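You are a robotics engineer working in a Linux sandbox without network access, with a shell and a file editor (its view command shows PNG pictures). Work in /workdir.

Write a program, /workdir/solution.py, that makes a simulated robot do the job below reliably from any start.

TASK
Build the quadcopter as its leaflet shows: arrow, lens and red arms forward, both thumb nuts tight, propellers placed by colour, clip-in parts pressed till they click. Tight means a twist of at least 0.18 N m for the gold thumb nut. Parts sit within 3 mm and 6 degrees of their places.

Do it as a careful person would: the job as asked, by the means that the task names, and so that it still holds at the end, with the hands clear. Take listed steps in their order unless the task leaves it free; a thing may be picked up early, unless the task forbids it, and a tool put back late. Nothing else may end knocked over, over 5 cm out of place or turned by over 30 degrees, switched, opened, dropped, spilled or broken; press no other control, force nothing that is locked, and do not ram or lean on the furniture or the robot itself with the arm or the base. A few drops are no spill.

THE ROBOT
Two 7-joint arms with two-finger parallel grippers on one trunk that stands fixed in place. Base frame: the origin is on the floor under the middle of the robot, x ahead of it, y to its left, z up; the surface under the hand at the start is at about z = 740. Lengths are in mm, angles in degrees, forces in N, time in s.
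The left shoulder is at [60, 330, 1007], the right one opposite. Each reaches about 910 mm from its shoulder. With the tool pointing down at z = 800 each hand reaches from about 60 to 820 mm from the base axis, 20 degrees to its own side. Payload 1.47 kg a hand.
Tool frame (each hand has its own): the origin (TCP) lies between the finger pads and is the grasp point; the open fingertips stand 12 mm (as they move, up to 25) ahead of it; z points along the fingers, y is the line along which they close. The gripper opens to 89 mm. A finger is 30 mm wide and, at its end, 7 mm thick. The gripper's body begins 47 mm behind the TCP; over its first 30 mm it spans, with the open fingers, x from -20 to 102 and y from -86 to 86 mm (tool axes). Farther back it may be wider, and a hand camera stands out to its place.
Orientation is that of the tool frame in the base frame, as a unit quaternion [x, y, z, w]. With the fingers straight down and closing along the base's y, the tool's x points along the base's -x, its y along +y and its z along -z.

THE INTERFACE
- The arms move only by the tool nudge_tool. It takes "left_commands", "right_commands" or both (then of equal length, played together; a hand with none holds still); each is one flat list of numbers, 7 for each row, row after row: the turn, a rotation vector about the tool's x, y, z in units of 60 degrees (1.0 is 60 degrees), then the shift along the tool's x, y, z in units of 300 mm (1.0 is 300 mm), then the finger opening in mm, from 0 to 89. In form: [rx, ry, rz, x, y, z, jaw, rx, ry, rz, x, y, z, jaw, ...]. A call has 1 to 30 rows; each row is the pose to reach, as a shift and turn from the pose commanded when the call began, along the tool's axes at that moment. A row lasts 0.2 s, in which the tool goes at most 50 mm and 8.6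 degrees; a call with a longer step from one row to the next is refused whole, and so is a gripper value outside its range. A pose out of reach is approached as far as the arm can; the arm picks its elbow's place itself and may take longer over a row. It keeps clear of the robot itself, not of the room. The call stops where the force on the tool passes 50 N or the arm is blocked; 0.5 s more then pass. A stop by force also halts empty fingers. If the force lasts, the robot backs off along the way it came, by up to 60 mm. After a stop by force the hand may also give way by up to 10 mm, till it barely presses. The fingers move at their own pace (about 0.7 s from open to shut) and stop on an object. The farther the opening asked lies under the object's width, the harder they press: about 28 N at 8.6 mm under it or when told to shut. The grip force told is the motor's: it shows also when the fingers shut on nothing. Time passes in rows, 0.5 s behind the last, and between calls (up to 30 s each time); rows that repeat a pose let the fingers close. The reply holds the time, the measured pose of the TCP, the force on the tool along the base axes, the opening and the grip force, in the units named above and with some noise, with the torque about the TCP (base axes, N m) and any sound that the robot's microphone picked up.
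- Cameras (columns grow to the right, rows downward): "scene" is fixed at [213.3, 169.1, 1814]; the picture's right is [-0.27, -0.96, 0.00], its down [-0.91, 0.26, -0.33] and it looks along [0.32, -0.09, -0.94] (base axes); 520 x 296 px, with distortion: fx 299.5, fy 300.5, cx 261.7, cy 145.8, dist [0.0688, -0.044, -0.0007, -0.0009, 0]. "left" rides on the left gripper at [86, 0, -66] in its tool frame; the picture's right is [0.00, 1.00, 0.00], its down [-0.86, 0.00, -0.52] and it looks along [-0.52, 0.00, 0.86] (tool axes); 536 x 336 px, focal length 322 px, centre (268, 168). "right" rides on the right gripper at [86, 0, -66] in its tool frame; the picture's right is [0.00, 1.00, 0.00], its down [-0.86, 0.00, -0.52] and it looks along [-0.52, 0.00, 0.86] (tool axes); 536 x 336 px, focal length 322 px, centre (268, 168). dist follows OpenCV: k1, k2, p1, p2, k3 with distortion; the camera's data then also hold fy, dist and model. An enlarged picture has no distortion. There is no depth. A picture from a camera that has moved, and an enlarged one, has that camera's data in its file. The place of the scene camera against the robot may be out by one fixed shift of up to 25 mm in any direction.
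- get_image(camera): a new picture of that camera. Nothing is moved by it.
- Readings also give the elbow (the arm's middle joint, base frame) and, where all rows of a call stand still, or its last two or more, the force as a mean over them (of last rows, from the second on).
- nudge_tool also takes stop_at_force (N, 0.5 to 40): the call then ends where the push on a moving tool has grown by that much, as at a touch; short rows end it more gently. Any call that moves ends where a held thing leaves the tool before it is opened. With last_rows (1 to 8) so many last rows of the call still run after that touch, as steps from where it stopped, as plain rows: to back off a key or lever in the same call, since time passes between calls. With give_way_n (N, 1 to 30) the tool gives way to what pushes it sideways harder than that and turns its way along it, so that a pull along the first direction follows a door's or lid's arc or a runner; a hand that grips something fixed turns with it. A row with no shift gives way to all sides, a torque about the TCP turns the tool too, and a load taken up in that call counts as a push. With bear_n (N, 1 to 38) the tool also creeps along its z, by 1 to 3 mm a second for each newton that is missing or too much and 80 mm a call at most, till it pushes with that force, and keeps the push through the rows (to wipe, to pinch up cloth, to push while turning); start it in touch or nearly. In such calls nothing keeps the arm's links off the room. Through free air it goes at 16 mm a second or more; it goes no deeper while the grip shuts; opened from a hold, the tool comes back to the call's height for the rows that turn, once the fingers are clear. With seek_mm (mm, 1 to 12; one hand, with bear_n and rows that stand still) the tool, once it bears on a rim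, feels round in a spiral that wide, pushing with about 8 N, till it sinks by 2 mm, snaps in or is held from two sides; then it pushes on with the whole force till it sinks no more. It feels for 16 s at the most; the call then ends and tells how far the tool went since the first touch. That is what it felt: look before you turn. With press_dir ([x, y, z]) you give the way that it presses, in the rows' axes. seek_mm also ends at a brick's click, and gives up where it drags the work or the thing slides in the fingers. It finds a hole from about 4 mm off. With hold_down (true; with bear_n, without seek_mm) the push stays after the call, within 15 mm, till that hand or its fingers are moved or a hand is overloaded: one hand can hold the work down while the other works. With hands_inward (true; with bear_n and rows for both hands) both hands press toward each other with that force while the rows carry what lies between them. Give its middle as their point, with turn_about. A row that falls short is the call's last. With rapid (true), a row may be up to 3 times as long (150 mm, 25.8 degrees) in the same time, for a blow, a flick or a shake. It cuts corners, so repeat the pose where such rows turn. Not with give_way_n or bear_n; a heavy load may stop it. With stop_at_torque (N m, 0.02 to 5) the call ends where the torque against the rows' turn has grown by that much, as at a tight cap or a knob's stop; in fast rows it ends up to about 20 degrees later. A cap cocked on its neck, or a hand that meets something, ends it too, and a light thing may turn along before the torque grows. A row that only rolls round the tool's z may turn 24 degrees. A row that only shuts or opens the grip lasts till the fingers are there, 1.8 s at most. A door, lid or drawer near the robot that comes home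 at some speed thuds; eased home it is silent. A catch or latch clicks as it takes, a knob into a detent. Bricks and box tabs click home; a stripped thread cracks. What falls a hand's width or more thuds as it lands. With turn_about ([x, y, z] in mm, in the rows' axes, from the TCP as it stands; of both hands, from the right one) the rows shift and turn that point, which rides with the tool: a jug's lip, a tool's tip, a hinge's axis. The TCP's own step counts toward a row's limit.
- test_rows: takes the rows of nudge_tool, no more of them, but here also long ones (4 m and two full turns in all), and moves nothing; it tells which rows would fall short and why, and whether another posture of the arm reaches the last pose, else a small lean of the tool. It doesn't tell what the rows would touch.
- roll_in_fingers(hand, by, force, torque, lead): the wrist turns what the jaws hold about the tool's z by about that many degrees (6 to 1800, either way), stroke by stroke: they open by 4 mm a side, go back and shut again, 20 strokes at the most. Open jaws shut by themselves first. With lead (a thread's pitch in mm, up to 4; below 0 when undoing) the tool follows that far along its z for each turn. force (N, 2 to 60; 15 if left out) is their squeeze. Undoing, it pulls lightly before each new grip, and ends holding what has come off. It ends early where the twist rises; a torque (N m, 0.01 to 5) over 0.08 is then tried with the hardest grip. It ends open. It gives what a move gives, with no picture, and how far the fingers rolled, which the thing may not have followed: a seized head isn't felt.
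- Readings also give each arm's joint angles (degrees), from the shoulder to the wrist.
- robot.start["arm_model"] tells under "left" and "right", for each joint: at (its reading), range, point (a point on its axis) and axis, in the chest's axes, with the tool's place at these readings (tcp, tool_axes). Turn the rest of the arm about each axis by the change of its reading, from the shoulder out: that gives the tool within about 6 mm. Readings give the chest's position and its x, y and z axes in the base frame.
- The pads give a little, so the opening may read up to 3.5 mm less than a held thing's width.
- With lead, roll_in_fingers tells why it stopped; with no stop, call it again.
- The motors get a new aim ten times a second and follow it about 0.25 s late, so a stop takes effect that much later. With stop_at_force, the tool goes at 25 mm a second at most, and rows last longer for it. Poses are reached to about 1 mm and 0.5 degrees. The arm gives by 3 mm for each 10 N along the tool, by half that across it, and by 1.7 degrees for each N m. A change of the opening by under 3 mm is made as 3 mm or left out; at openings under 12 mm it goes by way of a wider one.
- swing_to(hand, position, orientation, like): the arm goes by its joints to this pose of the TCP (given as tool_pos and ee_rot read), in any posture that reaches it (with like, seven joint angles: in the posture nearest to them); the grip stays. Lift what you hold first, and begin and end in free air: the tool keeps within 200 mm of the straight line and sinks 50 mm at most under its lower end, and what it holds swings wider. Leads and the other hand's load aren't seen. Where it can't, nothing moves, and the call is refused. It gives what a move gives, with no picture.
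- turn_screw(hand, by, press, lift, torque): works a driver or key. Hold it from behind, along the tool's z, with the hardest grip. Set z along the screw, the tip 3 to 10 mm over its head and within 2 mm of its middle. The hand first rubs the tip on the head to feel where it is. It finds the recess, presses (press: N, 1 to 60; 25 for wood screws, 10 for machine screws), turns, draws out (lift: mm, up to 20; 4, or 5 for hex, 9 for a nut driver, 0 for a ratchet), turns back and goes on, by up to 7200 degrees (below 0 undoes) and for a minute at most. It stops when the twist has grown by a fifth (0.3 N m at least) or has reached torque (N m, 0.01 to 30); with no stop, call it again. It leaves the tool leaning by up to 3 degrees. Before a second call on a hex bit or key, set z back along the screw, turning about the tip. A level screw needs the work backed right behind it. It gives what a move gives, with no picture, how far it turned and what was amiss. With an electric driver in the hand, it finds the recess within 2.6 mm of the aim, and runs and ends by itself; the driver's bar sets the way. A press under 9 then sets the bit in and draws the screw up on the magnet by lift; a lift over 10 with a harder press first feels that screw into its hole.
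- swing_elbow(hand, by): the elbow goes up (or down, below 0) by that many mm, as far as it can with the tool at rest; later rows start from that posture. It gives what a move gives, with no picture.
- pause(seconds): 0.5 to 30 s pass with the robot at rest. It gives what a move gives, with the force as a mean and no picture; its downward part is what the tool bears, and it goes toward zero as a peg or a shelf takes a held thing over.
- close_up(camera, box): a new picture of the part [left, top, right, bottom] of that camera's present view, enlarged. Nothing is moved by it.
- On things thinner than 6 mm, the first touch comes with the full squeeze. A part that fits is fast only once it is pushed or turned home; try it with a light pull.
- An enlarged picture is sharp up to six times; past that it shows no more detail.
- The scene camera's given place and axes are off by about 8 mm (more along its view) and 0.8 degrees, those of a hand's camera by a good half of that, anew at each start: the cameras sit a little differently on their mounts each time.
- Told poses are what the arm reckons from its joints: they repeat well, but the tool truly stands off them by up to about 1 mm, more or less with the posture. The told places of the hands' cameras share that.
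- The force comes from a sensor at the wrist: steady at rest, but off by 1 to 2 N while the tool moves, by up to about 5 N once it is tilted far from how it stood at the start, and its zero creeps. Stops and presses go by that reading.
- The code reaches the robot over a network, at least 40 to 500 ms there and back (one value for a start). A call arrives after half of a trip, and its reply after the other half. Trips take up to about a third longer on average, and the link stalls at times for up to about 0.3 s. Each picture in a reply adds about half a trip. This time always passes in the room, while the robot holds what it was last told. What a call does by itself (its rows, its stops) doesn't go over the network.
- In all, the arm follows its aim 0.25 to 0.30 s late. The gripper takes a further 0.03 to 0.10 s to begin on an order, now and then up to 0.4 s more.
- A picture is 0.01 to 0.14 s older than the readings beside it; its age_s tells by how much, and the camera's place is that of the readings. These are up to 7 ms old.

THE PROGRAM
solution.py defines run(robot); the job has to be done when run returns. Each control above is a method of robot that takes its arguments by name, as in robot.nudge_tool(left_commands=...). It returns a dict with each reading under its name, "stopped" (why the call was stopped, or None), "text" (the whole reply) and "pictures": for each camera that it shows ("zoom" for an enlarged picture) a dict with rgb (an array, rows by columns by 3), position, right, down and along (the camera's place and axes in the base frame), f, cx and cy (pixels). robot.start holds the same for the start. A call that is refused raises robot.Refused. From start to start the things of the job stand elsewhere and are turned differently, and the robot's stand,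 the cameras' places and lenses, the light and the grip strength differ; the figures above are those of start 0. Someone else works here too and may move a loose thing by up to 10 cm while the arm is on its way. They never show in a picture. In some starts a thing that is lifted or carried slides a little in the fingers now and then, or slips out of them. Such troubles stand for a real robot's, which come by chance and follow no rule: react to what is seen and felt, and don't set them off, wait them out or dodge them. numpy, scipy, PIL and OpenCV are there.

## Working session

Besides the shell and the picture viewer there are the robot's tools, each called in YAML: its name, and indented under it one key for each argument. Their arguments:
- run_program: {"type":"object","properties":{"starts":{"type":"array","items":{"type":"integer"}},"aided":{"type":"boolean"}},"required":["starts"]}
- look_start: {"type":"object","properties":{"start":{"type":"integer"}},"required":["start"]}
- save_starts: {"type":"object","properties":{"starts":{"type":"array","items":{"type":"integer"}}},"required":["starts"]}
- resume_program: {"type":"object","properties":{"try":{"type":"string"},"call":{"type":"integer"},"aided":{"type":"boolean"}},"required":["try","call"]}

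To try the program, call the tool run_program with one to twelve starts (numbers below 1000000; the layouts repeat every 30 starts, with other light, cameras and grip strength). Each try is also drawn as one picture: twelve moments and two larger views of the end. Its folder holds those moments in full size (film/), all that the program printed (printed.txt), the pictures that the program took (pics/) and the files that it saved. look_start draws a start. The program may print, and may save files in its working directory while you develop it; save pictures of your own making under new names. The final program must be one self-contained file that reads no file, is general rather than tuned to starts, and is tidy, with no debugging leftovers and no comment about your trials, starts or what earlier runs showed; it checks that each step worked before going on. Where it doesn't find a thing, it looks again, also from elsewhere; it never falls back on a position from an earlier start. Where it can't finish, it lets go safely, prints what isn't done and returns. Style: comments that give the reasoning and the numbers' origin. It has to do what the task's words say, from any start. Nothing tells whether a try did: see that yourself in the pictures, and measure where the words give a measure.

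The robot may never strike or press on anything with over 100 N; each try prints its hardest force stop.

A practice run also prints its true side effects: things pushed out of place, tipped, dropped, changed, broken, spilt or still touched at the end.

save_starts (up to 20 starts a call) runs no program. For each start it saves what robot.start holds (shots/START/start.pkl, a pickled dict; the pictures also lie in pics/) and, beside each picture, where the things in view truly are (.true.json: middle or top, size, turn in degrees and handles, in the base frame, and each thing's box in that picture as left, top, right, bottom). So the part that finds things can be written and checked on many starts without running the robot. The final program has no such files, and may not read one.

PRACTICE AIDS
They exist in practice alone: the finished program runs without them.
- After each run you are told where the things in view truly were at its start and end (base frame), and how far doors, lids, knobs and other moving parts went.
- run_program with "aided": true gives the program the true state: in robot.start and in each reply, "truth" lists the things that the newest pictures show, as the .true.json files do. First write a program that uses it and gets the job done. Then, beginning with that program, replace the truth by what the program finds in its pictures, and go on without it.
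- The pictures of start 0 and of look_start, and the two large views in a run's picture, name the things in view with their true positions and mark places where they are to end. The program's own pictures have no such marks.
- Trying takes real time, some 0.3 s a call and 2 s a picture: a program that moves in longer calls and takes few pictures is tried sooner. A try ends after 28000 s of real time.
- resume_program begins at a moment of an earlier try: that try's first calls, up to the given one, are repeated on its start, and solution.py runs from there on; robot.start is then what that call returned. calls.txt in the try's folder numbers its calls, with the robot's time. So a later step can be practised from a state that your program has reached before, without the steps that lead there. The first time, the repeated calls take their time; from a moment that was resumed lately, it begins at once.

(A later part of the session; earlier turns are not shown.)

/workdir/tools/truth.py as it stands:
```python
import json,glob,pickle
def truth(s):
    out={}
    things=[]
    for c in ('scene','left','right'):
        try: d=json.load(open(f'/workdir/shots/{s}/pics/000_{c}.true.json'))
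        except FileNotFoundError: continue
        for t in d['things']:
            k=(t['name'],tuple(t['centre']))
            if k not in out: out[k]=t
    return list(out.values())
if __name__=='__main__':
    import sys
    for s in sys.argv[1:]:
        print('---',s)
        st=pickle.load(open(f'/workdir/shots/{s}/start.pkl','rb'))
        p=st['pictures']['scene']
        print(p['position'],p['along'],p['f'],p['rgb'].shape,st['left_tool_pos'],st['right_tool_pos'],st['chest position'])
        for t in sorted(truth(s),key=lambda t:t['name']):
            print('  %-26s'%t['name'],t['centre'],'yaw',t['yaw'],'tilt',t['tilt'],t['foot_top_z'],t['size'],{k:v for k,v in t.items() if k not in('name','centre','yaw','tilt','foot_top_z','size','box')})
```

```bash
cd /workdir; python3 - <<'E'
import cv2,numpy as np
for k in range(4):
    ims=[]
    for s in range(k*9,k*9+9):
        im=cv2.imread(f'shots/{s}/pics/000_scene.png')
        cv2.putText(im,str(s),(5,20),0,0.7,(0,255,255),2)
        ims.append(im)
    cv2.imwrite(f'view/ov{k}.png',np.vstack([np.hstack(ims[i*3:i*3+3]) for i in range(3)]))
E
python3 - <<'E'
import sys; sys.path.insert(0,'/workdir/tools')
from truth import truth
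import collections
d=collections.defaultdict(list)
for s in range(30):
    for t in truth(s): d[t['name']].append((s,t))
for n,l in d.items():
    print(n,len(l))
    print('   ',' '.join(f"{s}:({t['centre'][0]:.0f},{t['centre'][1]:.0f},{t['centre'][2]:.0f};y{t['yaw']:.0f},t{t['tilt']})" for s,t in l if not (('arm' in n and t['centre'][2]==779 and t['tilt']==0) or ('prop' in n and t['centre'][2]==761 and t['tilt']==0))))
E
```

```text
quadcopter hub plate 30
    0:(592,53,764;y106,t0) 1:(576,-80,764;y-178,t0) 2:(475,-100,764;y176,t0) 3:(622,68,764;y-20,t0) 4:(650,13,764;y-176,t0) 5:(559,141,764;y1,t0) 6:(575,-48,764;y-165,t0) 7:(537,-11,764;y88,t0) 8:(587,9,764;y-101,t0) 9:(642,201,764;y157,t0) 10:(507,75,764;y-107,t0) 11:(417,-9,764;y-30,t0) 12:(512,114,764;y-83,t0) 13:(604,101,764;y97,t0) 14:(674,154,764;y26,t0) 15:(670,155,764;y6,t0) 16:(576,-2,764;y-7,t0) 17:(628,201,764;y97,t0) 18:(485,4,764;y64,t0) 19:(381,27,764;y-175,t0) 20:(618,86,764;y93,t0) 21:(449,-106,764;y-7,t0) 22:(543,91,764;y98,t0) 23:(561,144,764;y-176,t0) 24:(522,15,764;y114,t0) 25:(489,-97,764;y-91,t0) 26:(585,0,764;y79,t0) 27:(675,-20,764;y-90,t0) 28:(484,-53,764;y108,t0) 29:(601,60,764;y170,t0)
red motor arm 60
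    0:(417,415,771;y73,t9) 2:(416,162,766;y99,t5) 3:(484,324,766;y97,t5) 4:(389,340,771;y6,t9) 5:(352,244,766;y105,t5) 7:(458,187,766;y-105,t5) 8:(406,169,766;y67,t5) 9:(399,495,766;y24,t5) 10:(336,196,766;y88,t5) 11:(413,219,771;y61,t9) 11:(662,51,766;y172,t5) 13:(329,284,766;y97,t5) 14:(418,243,766;y-147,t5) 15:(397,246,766;y-117,t5) 15:(685,353,776;y-109,t5) 16:(347,196,775;y-164,t4) 18:(428,200,766;y-103,t5) 19:(378,383,770;y21,t9) 20:(439,206,766;y162,t5) 21:(558,304,771;y-19,t9) 22:(439,402,766;y-22,t5) 23:(359,269,766;y123,t5) 24:(525,175,766;y148,t5) 25:(490,274,771;y-20,t9) 26:(466,250,772;y89,t10) 28:(540,233,772;y21,t14) 29:(369,268,766;y61,t5)
white motor arm 60
    2:(622,313,770;y93,t1) 3:(600,224,766;y2,t5) 5:(709,349,776;y-97,t5) 6:(574,328,770;y85,t1) 6:(582,174,774;y-83,t5) 8:(518,378,766;y-176,t5) 10:(704,448,770;y79,t1) 12:(512,265,766;y-15,t5) 13:(573,442,773;y-101,t7) 13:(616,225,766;y-10,t5) 17:(604,315,766;y-5,t5) 19:(637,248,776;y94,t4) 23:(586,362,774;y-65,t5) 28:(583,76,766;y10,t5)
top plate 30
    0:(759,428,761;y69,t12) 1:(682,319,754;y-88,t7) 2:(821,298,763;y105,t0) 3:(849,452,763;y20,t0) 4:(488,104,747;y78,t0) 5:(893,432,757;y-53,t9) 6:(695,300,757;y-169,t8) 7:(904,347,757;y-73,t8) 8:(803,280,763;y124,t0) 9:(762,430,763;y0,t0) 10:(837,433,758;y-69,t9) 11:(754,287,762;y22,t16) 12:(892,425,758;y77,t9) 13:(776,444,759;y160,t10) 14:(873,413,762;y35,t13) 15:(890,457,757;y-138,t10) 16:(745,288,759;y-166,t15) 17:(794,481,757;y-6,t13) 18:(888,351,757;y-10,t11) 19:(768,271,760;y79,t11) 20:(827,337,762;y53,t13) 21:(710,26,747;y179,t0) 22:(913,457,758;y-79,t9) 23:(867,462,756;y34,t12) 24:(802,402,758;y-4,t10) 25:(863,300,756;y63,t10) 26:(753,360,763;y-80,t0) 27:(672,108,747;y92,t0) 28:(887,286,757;y119,t9) 29:(832,356,759;y-114,t10)
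orange push-on propeller 60
    0:(508,-224,756;y172,t6) 1:(686,-266,747;y-95,t0) 2:(442,-326,748;y-42,t1) 3:(427,-184,747;y44,t0) 4:(417,-355,747;y-150,t0) 5:(423,-123,747;y-24,t0) 6:(471,-339,749;y-132,t17) 7:(460,-167,749;y87,t97) 8:(523,-271,756;y177,t0) 10:(447,-155,747;y6,t0) 11:(464,-342,749;y-177,t101) 11:(655,-412,757;y5,t14) 12:(401,-201,748;y31,t3) 13:(491,-118,749;y23,t14) 15:(429,-87,748;y97,t7) 16:(426,-278,747;y25,t0) 16:(657,-198,747;y76,t0) 17:(436,-120,747;y-46,t0) 18:(427,-285,748;y-71,t3) 20:(417,-321,748;y94,t3) 20:(661,-193,747;y-98,t0) 21:(487,-334,747;y6,t0) 22:(499,-261,748;y-81,t7) 25:(450,-438,749;y-87,t8) 26:(451,-168,749;y-30,t97) 27:(491,-265,755;y-85,t0) 27:(664,-233,755;y16,t0) 28:(548,-358,755;y158,t0)
green push-on propeller 60
    1:(553,-331,757;y-180,t11) 2:(601,-238,748;y-173,t176) 5:(561,-96,747;y-101,t0) 6:(603,-202,747;y-100,t0) 7:(578,-139,747;y83,t0) 9:(594,-119,755;y-179,t0) 10:(616,-130,755;y-7,t10) 15:(591,-74,755;y-167,t0) 18:(581,-325,757;y-166,t97) 18:(502,-216,747;y-86,t0) 20:(551,-382,755;y169,t0) 21:(592,-253,756;y18,t0) 22:(668,-266,755;y-5,t0) 25:(623,-385,755;y-177,t0) 27:(622,-231,755;y12,t0) 27:(576,-385,755;y-164,t0) 28:(574,-223,747;y-99,t0) 29:(596,-183,750;y-180,t111)
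flight controller 30
    0:(408,-247,748;y96,t0) 1:(407,-44,748;y-32,t0) 2:(480,-427,753;y82,t19) 3:(760,-397,748;y-77,t0) 4:(526,-22,748;y112,t0) 5:(723,3,748;y180,t0) 6:(344,-83,748;y99,t0) 7:(894,-315,748;y97,t0) 8:(424,-289,748;y59,t0) 9:(405,-226,748;y-35,t0) 10:(625,-382,748;y-23,t0) 11:(707,-278,754;y-78,t20) 12:(700,103,748;y-107,t0) 13:(365,101,748;y-72,t0) 14:(771,-376,748;y-176,t0) 15:(868,-359,748;y-63,t0) 16:(785,-322,756;y5,t0) 17:(485,-242,756;y-7,t0) 18:(637,-467,748;y-144,t0) 19:(540,-84,748;y-76,t0) 20:(609,-84,748;y-157,t0) 21:(539,-391,756;y30,t0) 22:(857,-218,756;y-106,t0) 23:(575,-86,748;y-118,t0) 24:(725,-49,748;y34,t0) 25:(706,-129,748;y34,t0) 26:(717,-208,756;y-91,t0) 27:(668,-120,748;y-3,t0) 28:(609,-563,748;y-170,t0) 29:(818,-273,754;y-7,t22)
gold thumb nut 60
    0:(722,-263,759;y96,t0) 0:(751,-425,751;y124,t180) 1:(712,-377,759;y90,t0) 1:(712,-435,759;y90,t0) 2:(715,-331,759;y22,t0) 2:(714,-440,759;y163,t0) 3:(721,-222,759;y147,t0) 3:(712,-285,759;y90,t0) 4:(745,-273,759;y-47,t0) 4:(775,-448,759;y18,t0) 5:(728,-234,759;y175,t0) 5:(719,-329,759;y82,t0) 6:(742,-250,759;y35,t0) 6:(712,-385,759;y90,t0) 7:(712,-277,759;y90,t0) 7:(712,-335,759;y90,t0) 8:(811,-296,759;y22,t0) 8:(791,-367,759;y115,t0) 9:(712,-177,759;y90,t0) 9:(737,-337,751;y15,t0) 10:(712,-227,759;y90,t0) 10:(696,-268,759;y95,t0) 11:(758,-415,759;y-131,t0) 11:(712,-435,759;y90,t0) 12:(701,-206,759;y141,t0) 12:(666,-340,759;y-89,t0) 13:(712,-227,759;y90,t0) 13:(754,-290,759;y41,t0) 14:(742,-145,759;y-142,t0) 14:(807,-278,759;y-179,t0) 15:(697,-102,759;y-163,t0) 15:(706,-216,759;y-28,t0) 16:(727,-277,759;y174,t0) 16:(712,-385,759;y90,t0) 17:(705,-141,759;y-136,t0) 17:(712,-235,759;y90,t0) 18:(726,-291,759;y-132,t0) 18:(729,-373,759;y174,t0) 19:(867,-323,751;y-29,t0) 19:(686,-395,759;y64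,t0) 20:(691,-381,759;y79,t0) 20:(680,-438,759;y79,t0) 21:(783,-378,759;y-72,t0) 21:(786,-452,751;y-92,t0) 22:(748,-303,759;y-174,t0) 22:(654,-396,751;y-59,t0) 23:(712,-227,759;y90,t0) 23:(752,-389,751;y15,t0) 24:(699,-158,751;y119,t0) 24:(727,-332,759;y-45,t0) 25:(702,-411,759;y-5,t0) 25:(657,-538,751;y141,t0) 26:(755,-40,751;y166,t0) 26:(725,-257,759;y-166,t0) 27:(717,-257,759;y-3,t0) 27:(878,-447,751;y120,t0) 28:(712,-218,751;y-127,t0) 28:(712,-435,759;y90,t0) 29:(744,-329,759;y136,t0) 29:(712,-385,759;y90,t0)
clip-in battery 30
    0:(830,-233,760;y-92,t13) 1:(913,-321,753;y35,t0) 2:(743,-248,758;y-51,t9) 3:(489,-281,761;y-100,t0) 4:(870,-339,758;y-163,t10) 5:(713,-111,753;y89,t0) 6:(704,-461,753;y-96,t0) 7:(717,-189,761;y63,t0) 8:(525,-483,753;y-124,t0) 9:(665,-333,753;y141,t0) 10:(842,-220,757;y96,t7) 11:(608,-118,753;y6,t0) 12:(835,-234,753;y-33,t0) 13:(712,-396,753;y-90,t0) 14:(528,-25,753;y90,t0) 15:(622,-300,753;y69,t0) 16:(928,-336,753;y-16,t0) 17:(479,12,753;y-166,t0) 18:(724,-516,753;y170,t0) 19:(663,-74,753;y135,t0) 20:(904,-348,753;y-156,t0) 21:(793,-138,753;y-8,t0) 22:(765,227,753;y31,t0) 23:(712,17,753;y77,t0) 24:(406,-155,753;y20,t0) 25:(675,-30,753;y153,t0) 26:(674,-388,753;y105,t0) 27:(815,-88,753;y178,t0) 28:(682,-80,753;y-49,t0) 29:(527,-162,753;y14,t0)
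nose camera 30
    0:(748,-17,755;y-136,t0) 1:(331,-325,755;y-61,t0) 2:(769,-57,755;y-177,t0) 3:(739,-106,754;y-34,t55) 4:(719,-130,755;y-4,t0) 5:(702,183,755;y82,t0) 6:(730,-142,755;y-127,t0) 7:(745,52,755;y-108,t0) 8:(611,-163,755;y149,t0) 9:(382,20,755;y130,t0) 10:(507,-50,755;y-110,t0) 11:(761,-523,755;y108,t0) 12:(659,-279,763;y-28,t0) 13:(798,-384,755;y-112,t0) 14:(655,-43,755;y63,t0) 15:(805,-262,755;y-119,t0) 16:(854,-323,755;y-147,t0) 17:(621,87,755;y24,t0) 18:(863,-281,755;y79,t0) 19:(720,-179,755;y23,t0) 20:(704,-133,755;y-132,t0) 21:(723,-488,755;y-22,t0) 22:(733,81,755;y93,t0) 23:(645,-347,755;y15,t0) 24:(678,54,755;y-51,t0) 25:(877,-336,755;y-150,t0) 26:(776,-391,755;y57,t0) 27:(910,-338,755;y30,t0) 28:(835,-415,755;y-85,t0) 29:(664,-98,755;y-44,t0)
gps mast 30
    0:(581,-90,762;y146,t90) 1:(857,-472,762;y-167,t90) 2:(732,-536,762;y41,t90) 3:(894,-214,762;y70,t90) 4:(618,-178,762;y-50,t90) 5:(569,-229,770;y154,t90) 6:(908,-265,762;y81,t90) 7:(787,-436,762;y-1,t90) 8:(715,-129,762;y-179,t90) 9:(664,32,762;y163,t90) 10:(826,-383,762;y-172,t90) 11:(697,-161,762;y-80,t90) 12:(933,-295,762;y-84,t90) 13:(863,-258,762;y74,t90) 14:(702,-407,762;y89,t90) 15:(415,-239,762;y-89,t90) 16:(728,-463,754;y-113,t76) 17:(667,-355,762;y-126,t90) 18:(886,-381,762;y-121,t90) 19:(861,-414,754;y-14,t76) 20:(722,-47,762;y7,t90) 21:(710,-144,762;y140,t90) 22:(580,-81,754;y111,t76) 23:(750,-68,762;y91,t90) 24:(572,-135,762;y-5,t90) 25:(878,-513,762;y34,t90) 26:(896,-253,762;y-76,t90) 27:(700,-364,770;y-49,t90) 28:(783,-550,762;y94,t90) 29:(844,-472,762;y57,t90)
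```

View /workdir/view/ov0.png

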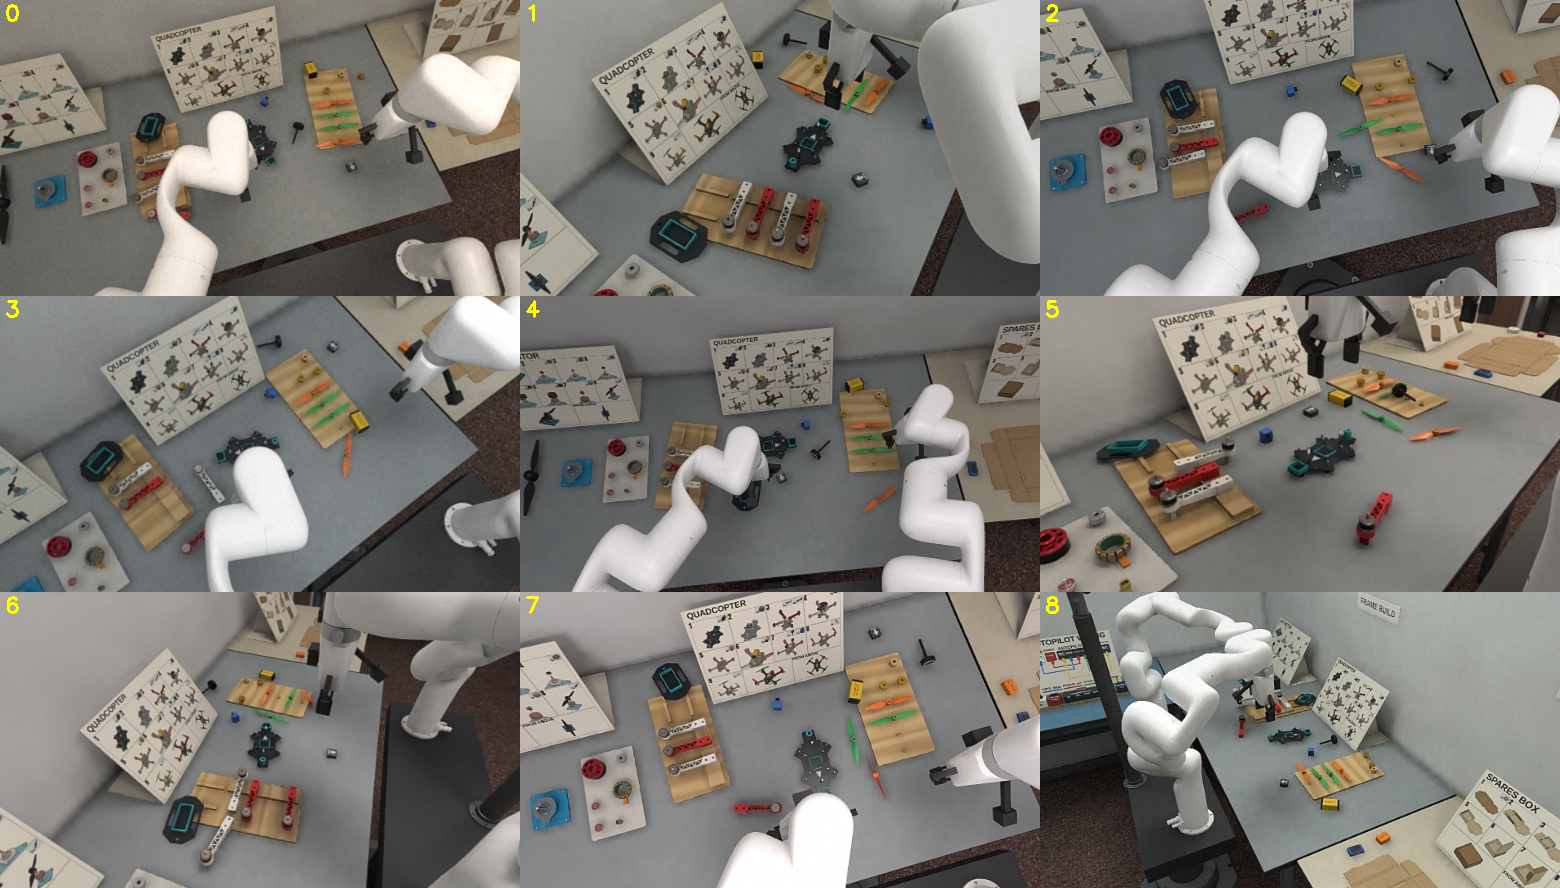

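```bash
cd /workdir; cat > tools/explib.py <<'E'
import numpy as np, cv2, pickle, time
from scipy.spatial.transform import Rotation as Rot
def Rz(a): return Rot.from_euler('z',a,degrees=True).as_matrix()
def Ry(a): return Rot.from_euler('y',a,degrees=True).as_matrix()
def Rx(a): return Rot.from_euler('x',a,degrees=True).as_matrix()
DOWN=np.diag([-1.,1,-1])
CAMP=np.array([86.,0,-66])
CAMR=np.array([[0,1,0],[-0.8552,0,-0.5183],[-0.5183,0,0.8552]]).T
class B:
    def __init__(s,robot):
        s.r=robot; s.last=robot.start; s.jaw={h:s.last[h+'_opening'] for h in('left','right')}
        s.n=0
    def pose(s,h):
        return np.array(s.last[h+'_tool_pos']),Rot.from_quat(s.last[h+'_ee_rot']).as_matrix()
    def call(s,name,**k):
        r=getattr(s.r,name)(**k)
        if 'left_tool_pos' in r: s.last=r
        return r
    def rows(s,h,p,R,jaw=None,step=45,astep=8):
        p0,R0=s.pose(h)
        if jaw is not None: s.jaw[h]=jaw
        d=R0.T@(np.array(p)-p0); w=Rot.from_matrix(R0.T@R).as_rotvec(degrees=True)
        n=int(max(1,np.ceil(np.linalg.norm(d)/step),np.ceil(np.linalg.norm(w)/astep)))
        return [list(w*i/n/60)+list(d*i/n/300)+[s.jaw[h]] for i in range(1,n+1)]
    def move(s,h,p,R=None,jaw=None,step=45,astep=8,**k):
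        if R is None: R=s.pose(h)[1]
        rows=s.rows(h,p,R,jaw,step,astep)
        return s.call('nudge_tool',**{h+'_commands':[float(x) for r in rows[:30] for x in r]},**k)
    def swing(s,h,p,R,**k):
        return s.call('swing_to',hand=h,position=[float(x) for x in p],orientation=[float(x) for x in Rot.from_matrix(R).as_quat()],**k)
    def campose(s,target,dist,yaw=0,pitch=0):
        # pitch 0: camera looks straight down; >0 looks forward (along yaw)
        R=Rz(yaw)@Ry(31.22-pitch)@DOWN
        along=R@CAMR[:,2]
        return np.array(target)-along*dist-R@CAMP,R
    def save(s,name,pic):
        cv2.imwrite(name+'.png',pic['rgb'][:,:,::-1]); pickle.dump(pic,open(name+'.pkl','wb'))
E
cat > tools/e1.py <<'E'
def run(robot):
    b=B(robot)
    p,R=b.campose([930,50,850],380,0,50)
    print(p)
    r=b.move('left',p,R)
    print(r['text']); print(r.keys(), r['pictures'].keys())
    r=b.call('get_image',camera='left'); print(r['text'],r.keys())
    b.save('leaf',r['pictures']['left'])
    for i,box in enumerate([[0,0,268,168],[268,0,536,168],[0,168,268,336],[268,168,536,336]]):
        r=b.call('close_up',camera='left',box=box); print(r['text'],{k:(v if k!='rgb' else v.shape) for k,v in r['pictures']['zoom'].items()})
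        b.save('leaf%d'%i,r['pictures']['zoom'])
    print(r.get('truth'))
E
cat tools/explib.py tools/e1.py > solution.py
```

```text
(no output)
```

run_program:
  starts: [0]
  aided: true

```text
start 0: the program ran to its end; ended at 5 s after 6 calls; force stops 0; side effects: none; picture: runs/004_start0/film.png
truly, at the start (base frame, mm): quadcopter hub plate middle [592.0, 53.0, 764.0], turned 106.0 degrees; red motor arm middle [417.0, 415.0, 771.0], turned 73.0 degrees; red motor arm middle [570.0, 424.0, 779.0], turned 90.0 degrees; white motor arm middle [511.0, 454.0, 779.0], turned 101.0 degrees; white motor arm middle [626.0, 424.0, 779.0], turned 90.0 degrees; top plate middle [759.0, 428.0, 761.0], turned 69.0 degrees; orange push-on propeller middle [508.0, -224.0, 756.0], turned 172.0 degrees; green push-on propeller middle [615.0, -264.0, 761.0], turned -8.0 degrees; orange push-on propeller middle [665.0, -271.0, 761.0], turned -8.0 degrees; green push-on propeller middle [566.0, -257.0, 761.0], turned -8.0 degrees; flight controller middle [408.0, -247.0, 748.0], turned 96.0 degrees; gold thumb nut middle [722.0, -263.0, 759.0], turned 96.0 degrees; gold thumb nut middle [751.0, -425.0, 751.0], turned 124.0 degrees; clip-in battery middle [830.0, -233.0, 760.0], turned -92.0 degrees; nose camera middle [748.0, -17.0, 755.0], turned -136.0 degrees; gps mast middle [581.0, -90.0, 762.0], turned 146.0 degrees
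truly, at the end (base frame, mm): quadcopter hub plate middle [592.0, 53.0, 764.0], turned 106.0 degrees; red motor arm middle [417.0, 415.0, 771.0], turned 73.0 degrees; red motor arm middle [570.0, 424.0, 779.0], turned 90.0 degrees; white motor arm middle [511.0, 454.0, 779.0], turned 101.0 degrees; white motor arm middle [626.0, 424.0, 779.0], turned 90.0 degrees; top plate middle [759.0, 428.0, 761.0], turned 69.0 degrees; orange push-on propeller middle [508.0, -224.0, 756.0], turned 172.0 degrees; green push-on propeller middle [615.0, -264.0, 761.0], turned -8.0 degrees; orange push-on propeller middle [665.0, -271.0, 761.0], turned -8.0 degrees; green push-on propeller middle [566.0, -257.0, 761.0], turned -8.0 degrees; flight controller middle [408.0, -247.0, 748.0], turned 96.0 degrees; gold thumb nut middle [722.0, -263.0, 759.0], turned 96.0 degrees; gold thumb nut middle [751.0, -425.0, 751.0], turned 124.0 degrees; clip-in battery middle [830.0, -233.0, 760.0], turned -92.0 degrees; nose camera middle [748.0, -17.0, 755.0], turned -136.0 degrees; gps mast middle [581.0, -90.0, 762.0], turned 146.0 degrees
y([0.6461, 0.0033, 0.7632]), 'along': array([ 0.7632, -0.0008, -0.6461]), 'f': 643.3, 'cx': 0.0, 'cy': 0.0, 'age_s': 0.038, 'rgb': (336, 536, 3)}
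[{'name': 'quadcopter hub plate', 'centre': [592.0, 53.0, 764.0], 'size': [119.0, 205.0, 47.0], 'yaw': 106.0, 'tilt': 0, 'foot_top_z': [740.0, 787.0]}, {'name': 'red motor arm', 'centre': [417.0, 415.0, 771.0], 'size': [136.0, 32.0, 62.0], 'yaw': 73.0, 'tilt': 9, 'foot_top_z': [730.0, 812.0]}, {'name': 'red motor arm', 'centre': [570.0, 424.0, 779.0], 'size': [136.0, 32.0, 62.0], 'yaw': 90.0, 'tilt': 0, 'foot_top_z': [748.0, 809.0]}, {'name': 'white motor arm', 'centre': [511.0, 454.0, 779.0], 'size': [136.0, 32.0, 62.0], 'yaw': 101.0, 'tilt': 0, 'foot_top_z': [748.0, 809.0]}, {'name': 'white motor arm', 'centre': [626.0, 424.0, 779.0], 'size': [136.0, 32.0, 62.0], 'yaw': 90.0, 'tilt': 0, 'foot_top_z': [748.0, 809.0]}, {'name': 'top plate', 'centre': [759.0, 428.0, 761.0], 'size': [92.0, 136.0, 14.0], 'yaw': 69.0, 'tilt': 12, 'foot_top_z': [738.0, 785.0]}, {'name': 'orange push-on propeller', 'centre': [508.0, -224.0, 756.0], 'size': [18.0, 152.0, 15.0], 'yaw': 172.0, 'tilt': 6, 'foot_top_z': [742.0, 771.0]}, {'name': 'green push-on propeller', 'centre': [615.0, -264.0, 761.0], 'size': [18.0, 152.0, 15.0], 'yaw': -8.0, 'tilt': 0, 'foot_top_z': [754.0, 769.0]}, {'name': 'orange push-on propeller', 'centre': [665.0, -271.0, 761.0], 'size': [18.0, 152.0, 15.0], 'yaw': -8.0, 'tilt': 0, 'foot_top_z': [754.0, 769.0]}, {'name': 'green push-on propeller', 'centre': [566.0, -257.0, 761.0], 'size': [18.0, 152.0, 15.0], 'yaw': -8.0, 'tilt': 0, 'foot_top_z': [754.0, 769.0]}, {'name': 'flight controller', 'centre': [408.0, -247.0, 748.0], 'size': [32.0, 32.0, 16.0], 'yaw': 96.0, 'tilt': 0, 'foot_top_z': [740.0, 756.0]}, {'name': 'gold thumb nut', 'centre': [722.0, -263.0, 759.0], 'size': [26.0, 26.0, 22.0], 'yaw': 96.0, 'tilt': 0, 'foot_top_z': [748.0, 770.0]}, {'name': 'gold thumb nut',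 'centre': [751.0, -425.0, 751.0], 'size': [26.0, 26.0, 22.0], 'yaw': 124.0, 'tilt': 180, 'foot_top_z': [740.0, 762.0]}, {'name': 'clip-in battery', 'centre': [830.0, -233.0, 760.0], 'size': [34.0, 68.0, 26.0], 'yaw': -92.0, 'tilt': 13, 'foot_top_z': [740.0, 781.0]}, {'name': 'nose camera', 'centre': [748.0, -17.0, 755.0], 'size': [26.0, 32.0, 30.0], 'yaw': -136.0, 'tilt': 0, 'foot_top_z': [740.0, 770.0]}, {'name': 'gps mast', 'centre': [581.0, -90.0, 762.0], 'size': [44.0, 44.0, 85.0], 'yaw': 146.0, 'tilt': 90, 'foot_top_z': [740.0, 784.0]}]
```

```bash
cd /workdir; ls -R runs/004_start0 | head -50; head -c 3500 runs/004_start0/printed.txt; cat runs/004_start0/calls.txt; ls
```

```text
runs/004_start0:
calls.txt
film
film.png
leaf.pkl
leaf.png
leaf0.pkl
leaf0.png
leaf1.pkl
leaf1.png
leaf2.pkl
leaf2.png
leaf3.pkl
leaf3.png
pics
printed.txt
solution.py

runs/004_start0/film:
00_0s.png
01_0s.png
02_0s.png
03_0s.png
04_0s.png
05_0s.png
06_5s.png
07_5s.png
08_5s.png
09_5s.png
10_5s.png
11_5s.png

runs/004_start0/pics:
000_left.json
000_left.png
000_right.json
000_right.png
000_scene.json
000_scene.png
002_left.json
002_left.png
003_zoom.json
003_zoom.png
004_zoom.json
004_zoom.png
005_zoom.json
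005_zoom.png
006_zoom.json
006_zoom.png
[ 741.57950414   50.         1059.46855476]
time: 2.6
left_tool_pos: [741.1, 49.2, 1059.0]
left_ee_rot: [-0.001, 0.987, 0.0, 0.161]
left_ft_force: [-0.2, -0.3, -0.2]
left_torque: [0.06, -0.07, 0.01]
left_opening: 88.8
left_grip_force: 0.1
left_joint angles: [27.8, 53.4, -11.3, 27.7, 2.2, 82.1, -157.5]
left_elbow: [300.0, 215.0, 1140.2]
right_tool_pos: [404.0, -225.8, 1091.5]
right_ee_rot: [0.0, 1.0, 0.0, 0.0]
right_ft_force: [0.1, -0.5, -0.6]
right_torque: [0.08, 0.01, 0.0]
right_opening: 88.8
right_grip_force: 0.1
right_joint angles: [79.0, -36.3, -43.7, 117.6, -24.2, 90.3, -138.9]
right_elbow: [67.9, -476.9, 1265.9]
left joints allow a turn about the tool's z of: [20.0, -340.0]
chest position: [0.2, 0.0, 1007.0]
chest axes: [[1.0, 0.0, -0.0001], [0.0, 1.0, 0.0], [0.0001, 0.0, 1.0]]
dict_keys(['stopped', 'text', 'time', 'left_tool_pos', 'left_ee_rot', 'left_ft_force', 'left_torque', 'left_opening', 'left_grip_force', 'left_joint angles', 'left_elbow', 'right_tool_pos', 'right_ee_rot', 'right_ft_force', 'right_torque', 'right_opening', 'right_grip_force', 'right_joint angles', 'right_elbow', "left joints allow a turn about the tool's z of", 'chest position', 'chest axes', 'truth', 'pictures']) dict_keys([])
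taken dict_keys(['stopped', 'text', 'taken', 'truth', 'pictures'])
2.00 times; it has an f, cx and cy of its own {'position': array([ 637. ,   50. , 1095.6]), 'right': array([-0.0015,  1.    , -0.0031]), 'down': array([0.6461, 0.0033, 0.7633]), 'along': array([ 0.7633, -0.0008, -0.6461]), 'f': 643.3, 'cx': 536.0, 'cy': 336.0, 'age_s': 0.053, 'rgb': (336, 536, 3)}
2.00 times; it has an f, cx and cy of its own {'position': array([ 636.9,   50. , 1095.7]), 'right': array([-0.0015,  1.    , -0.0031]), 'down': array([0.6461, 0.0033, 0.7633]), 'along': array([ 0.7633, -0.0008, -0.6461]), 'f': 643.3, 'cx': 0.0, 'cy': 336.0, 'age_s': 0.044, 'rgb': (336, 536, 3)}
2.00 times; it has an f, cx and cy of its own {'position': array([ 636.9,   50. , 1095.7]), 'right': array([-0.0015,  1.    , -0.0031]), 'down': array([0.6461, 0.0033, 0.7633]), 'along': array([ 0.7633, -0.0008, -0.6461]), 'f': 643.3, 'cx': 536.0, 'cy': 0.0, 'age_s': 0.024, 'rgb': (336, 536, 3)}
2.00 times; it has an f, cx and cy of its own {'position': array([ 636.9,   50. , 1095.7]), 'right': array([-0.0015,  1.    , -0.0031]), 'down': array([0.6461, 0.0033, 0.7632]), 'along': array([ 0.7632, -0.0008, -0.6461]), 'f': 643.3, 'cx': 0.0, 'cy': 0.0, 'age_s': 0.038, 'rgb': (336, 536, 3)}
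[{'name': 'quadcopter hub plate', 'centre': [592.0, 53.0, 764.0], 'size': [119.0, 205.0, 47.0], 'yaw': 106.0, 'tilt': 0, 'foot_top_z': [740.0, 787.0]}, {'name': 'red motor arm', 'centre': [417.0, 415.0, 771.0], 'size': [136.0, 32.0, 62.0], 'yaw': 73.0, 'tilt': 9, 'foot_top_z': [730.0, 812.0]}, {'name': 'red motor arm', 'centre': [570.0, 424.0, 779.0], 'size': [136.0, 32.0, 62.0], 'yaw': 90.0, 'tilt': 0, 'foot_top_z': [748.0, 809.0]}, {'name': 'white motor arm', 'centre': [511.0, 454.0, 779.0], 'size': [136.0, 32.0, 62.0], 'yaw': 101.0, 'tilt': 0, 'foot_top_z': [748.0, 809.0]}, {'name': 'white motor arm', 'centre': [626.0, 424.0, 779.0], 'size': [136.0, 32.0, 62.0], 'yaw': 90.0, 'tilt': 0, 'foot_top_z': [748.0, 809.0]}, {'name': 'top plate', 'centre': [759.0, 428.0, 761.0], 'size': [92.0, 136.0, 14.0], 'yaw': 69.0, 'tilt': 12, 'foot_top_z': [738.0, 785.0]}, {'name': 'orange push-on propeller', 'centre': [508.0, -224.0, 756.0], 'size': [18.0, 152.0, 15.0], 'yaw': 172.0, 'tilt': 6, 'foot_top_z': [742.0, 771 2.6 s nudge_tool
2 2.9 s get_image
3 3.2 s close_up
4 3.6 s close_up
5 4.0 s close_up
6 4.4 s close_up
pics
runs
shots
solution.py
start0
tools
view
```

```bash
cd /workdir; cat > tools/mont.py <<'E'
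import sys,cv2,numpy as np
out,cols=sys.argv[1],int(sys.argv[2]); fs=sys.argv[3:]
sc=1.0
if fs[0].replace('.','').isdigit(): sc=float(fs[0]); fs=fs[1:]
ims=[]
for f in fs:
    im=cv2.imread(f)
    if sc!=1: im=cv2.resize(im,None,fx=sc,fy=sc,interpolation=cv2.INTER_CUBIC if sc>1 else cv2.INTER_AREA)
    cv2.putText(im,f.split('/')[-1][:-4],(3,12),0,0.4,(0,255,255),1)
    ims.append(im)
H=max(i.shape[0] for i in ims); W=max(i.shape[1] for i in ims)
rows=(len(ims)+cols-1)//cols
o=np.zeros((rows*H,cols*W,3),np.uint8)
for k,im in enumerate(ims):
    o[k//cols*H:k//cols*H+im.shape[0],k%cols*W:k%cols*W+im.shape[1]]=im
cv2.imwrite(out,o)
E
python3 tools/mont.py view/m.png 2 1.4 runs/004_start0/leaf[0-3].png
```

```text
(no output)
```

View /workdir/view/m.png

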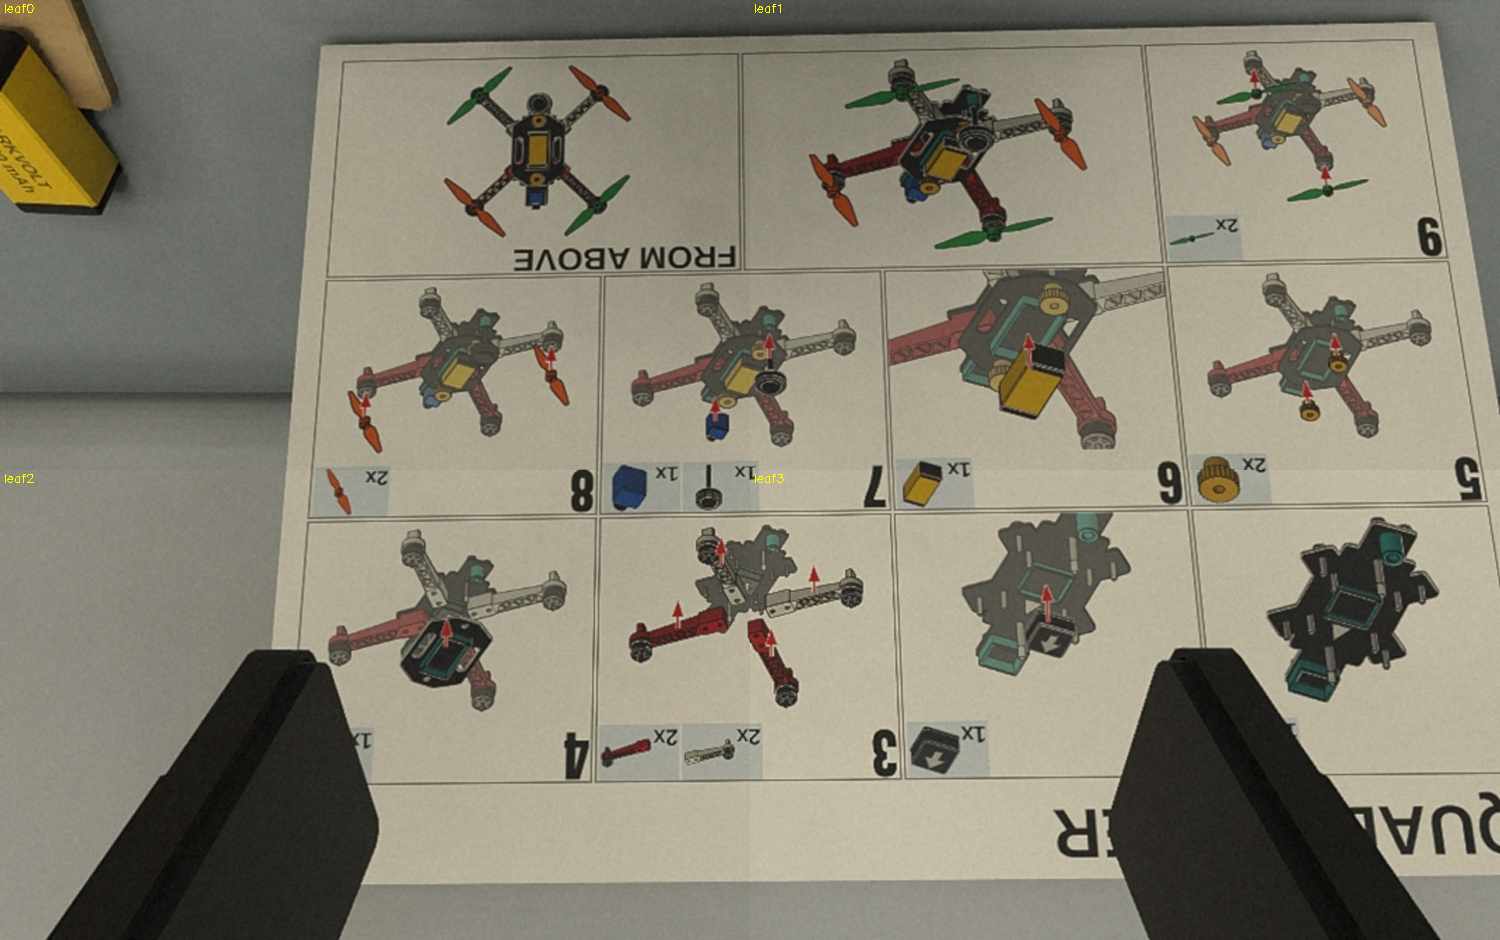

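```bash
cd /workdir; cat > tools/e2.py <<'E'
def proj(pic,P):
    d=np.array(P)-pic['position']; z=d@pic['along']
    return pic['cx']+pic['f']*(d@pic['right'])/z, pic['cy']+pic['f']*(d@pic['down'])/z
def shot(b,h,name,P,half):
    p,R=b.pose(h); C=R@CAMR; pos=p+R@CAMP
    pic=dict(position=pos,right=C[:,0],down=C[:,1],along=C[:,2],f=321.7,cx=268,cy=168)
    u,v=proj(pic,P); z=(np.array(P)-pos)@C[:,2]
    hh=max(28,half*321.7/z); hw=hh*536/336
    hh=min(hh,168);hw=min(hw,268)
    u=min(max(u,hw),536-hw); v=min(max(v,hh),336-hh)
    r=b.call('close_up',camera=h,box=[int(u-hw),int(v-hh),int(u+hw),int(v+hh)])
    b.save(name,r['pictures']['zoom'])
def look(b,h,name,P,half,dist,yaw,pitch):
    p,R=b.campose(P,dist,yaw,pitch)
    try:
        r=b.swing(h,p,R)
    except Exception as e:
        print(name,'refused',e); return
    print(name,r['stopped'],np.round(p),r[h+'_tool_pos'],r['time'])
    shot(b,h,name,P,half)
def run(robot):
    b=B(robot)
    p,R=b.campose([930,50,850],380,0,50)
    r=b.move('left',p,R)
    k=0
    for (v0,v1) in((186,282),(96,188),(12,100)):
        for u in (478,372,266,165):
            r=b.call('close_up',camera='left',box=[max(0,min(u-77,536-154)),v0,max(0,min(u-77,536-154))+154,v0+96])
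            pic=r['pictures']['zoom']; cv2.imwrite('panel%02d.png'%k,pic['rgb'][::-1,::-1,::-1]); k+=1
    T={}
    for t in robot.start['truth']: T.setdefault(t['name'],[]).append(t)
    hub=T['quadcopter hub plate'][0]['centre']
    look(b,'left','hub_top',hub,75,280,16,0)
    look(b,'left','hub_obl',hub,70,260,16,45)
    look(b,'left','hub_obl2',hub,70,260,-74,45)
    a=T['red motor arm'][0]['centre']
    look(b,'left','arm_top',a,50,260,0,0)
    look(b,'left','arm_obl',a,50,260,-17,55)
    look(b,'left','rack_top',[600,424,760],150,400,0,10)
    look(b,'left','rack_obl',[570,424,760],80,300,-60,55)
    a=T['top plate'][0]['centre']
    look(b,'left','top_top',a,60,260,0,10)
    look(b,'left','top_obl',a,60,260,-21,55)
E
cat tools/explib.py tools/e2.py > solution.py
```

```text
(no output)
```

run_program:
  starts: [0]
  aided: true

```text
start 0: the program ran to its end; ended at 32 s after 29 calls; force stops 0; side effects: none; picture: runs/005_start0/film.png
truly, at the start (base frame, mm): quadcopter hub plate middle [592.0, 53.0, 764.0], turned 106.0 degrees; red motor arm middle [417.0, 415.0, 771.0], turned 73.0 degrees; red motor arm middle [570.0, 424.0, 779.0], turned 90.0 degrees; white motor arm middle [511.0, 454.0, 779.0], turned 101.0 degrees; white motor arm middle [626.0, 424.0, 779.0], turned 90.0 degrees; top plate middle [759.0, 428.0, 761.0], turned 69.0 degrees; orange push-on propeller middle [508.0, -224.0, 756.0], turned 172.0 degrees; green push-on propeller middle [615.0, -264.0, 761.0], turned -8.0 degrees; orange push-on propeller middle [665.0, -271.0, 761.0], turned -8.0 degrees; green push-on propeller middle [566.0, -257.0, 761.0], turned -8.0 degrees; flight controller middle [408.0, -247.0, 748.0], turned 96.0 degrees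; gold thumb nut middle [722.0, -263.0, 759.0], turned 96.0 degrees; gold thumb nut middle [751.0, -425.0, 751.0], turned 124.0 degrees; clip-in battery middle [830.0, -233.0, 760.0], turned -92.0 degrees; nose camera middle [748.0, -17.0, 755.0], turned -136.0 degrees; gps mast middle [581.0, -90.0, 762.0], turned 146.0 degrees
truly, at the end (base frame, mm): quadcopter hub plate middle [592.0, 53.0, 764.0], turned 106.0 degrees; red motor arm middle [417.0, 415.0, 771.0], turned 73.0 degrees; red motor arm middle [570.0, 424.0, 779.0], turned 90.0 degrees; white motor arm middle [511.0, 454.0, 779.0], turned 101.0 degrees; white motor arm middle [626.0, 424.0, 779.0], turned 90.0 degrees; top plate middle [759.0, 428.0, 761.0], turned 69.0 degrees; orange push-on propeller middle [508.0, -224.0, 756.0], turned 172.0 degrees; green push-on propeller middle [615.0, -264.0, 761.0], turned -8.0 degrees; orange push-on propeller middle [665.0, -271.0, 761.0], turned -8.0 degrees; green push-on propeller middle [566.0, -257.0, 761.0], turned -8.0 degrees; flight controller middle [408.0, -247.0, 748.0], turned 96.0 degrees; gold thumb nut middle [722.0, -263.0, 759.0], turned 96.0 degrees; gold thumb nut middle [751.0, -425.0, 751.0], turned 124.0 degrees; clip-in battery middle [830.0, -233.0, 760.0], turned -92.0 degrees; nose camera middle [748.0, -17.0, 755.0], turned -136.0 degrees; gps mast middle [581.0, -90.0, 762.0], turned 146.0 degrees
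hub_top refused it found no way there; nothing moved
hub_obl None [511.  30. 904.] [510.7, 29.8, 904.1] 10.0
hub_obl2 None [569. 134. 904.] [568.2, 133.9, 904.4] 15.7
arm_top None [456. 415. 930.] [456.8, 414.9, 929.9] 18.2
arm_obl None [314. 446. 894.] [313.8, 446.7, 893.8] 21.6
rack_top None [ 587.  424. 1061.] [587.1, 423.6, 1061.3] 25.5
rack_obl None [500. 546. 906.] [499.1, 545.2, 906.1] 28.6
top_top refused it found no way there; nothing moved
top_obl None [658. 467. 884.] [658.6, 467.1, 883.9] 31.2
```

```bash
cd /workdir; python3 tools/mont.py view/m.png 3 runs/005_start0/panel*.png;  python3 tools/mont.py view/m2.png 3 runs/005_start0/{hub,arm,rack,top}_*.png
```

```text
(no output)
```

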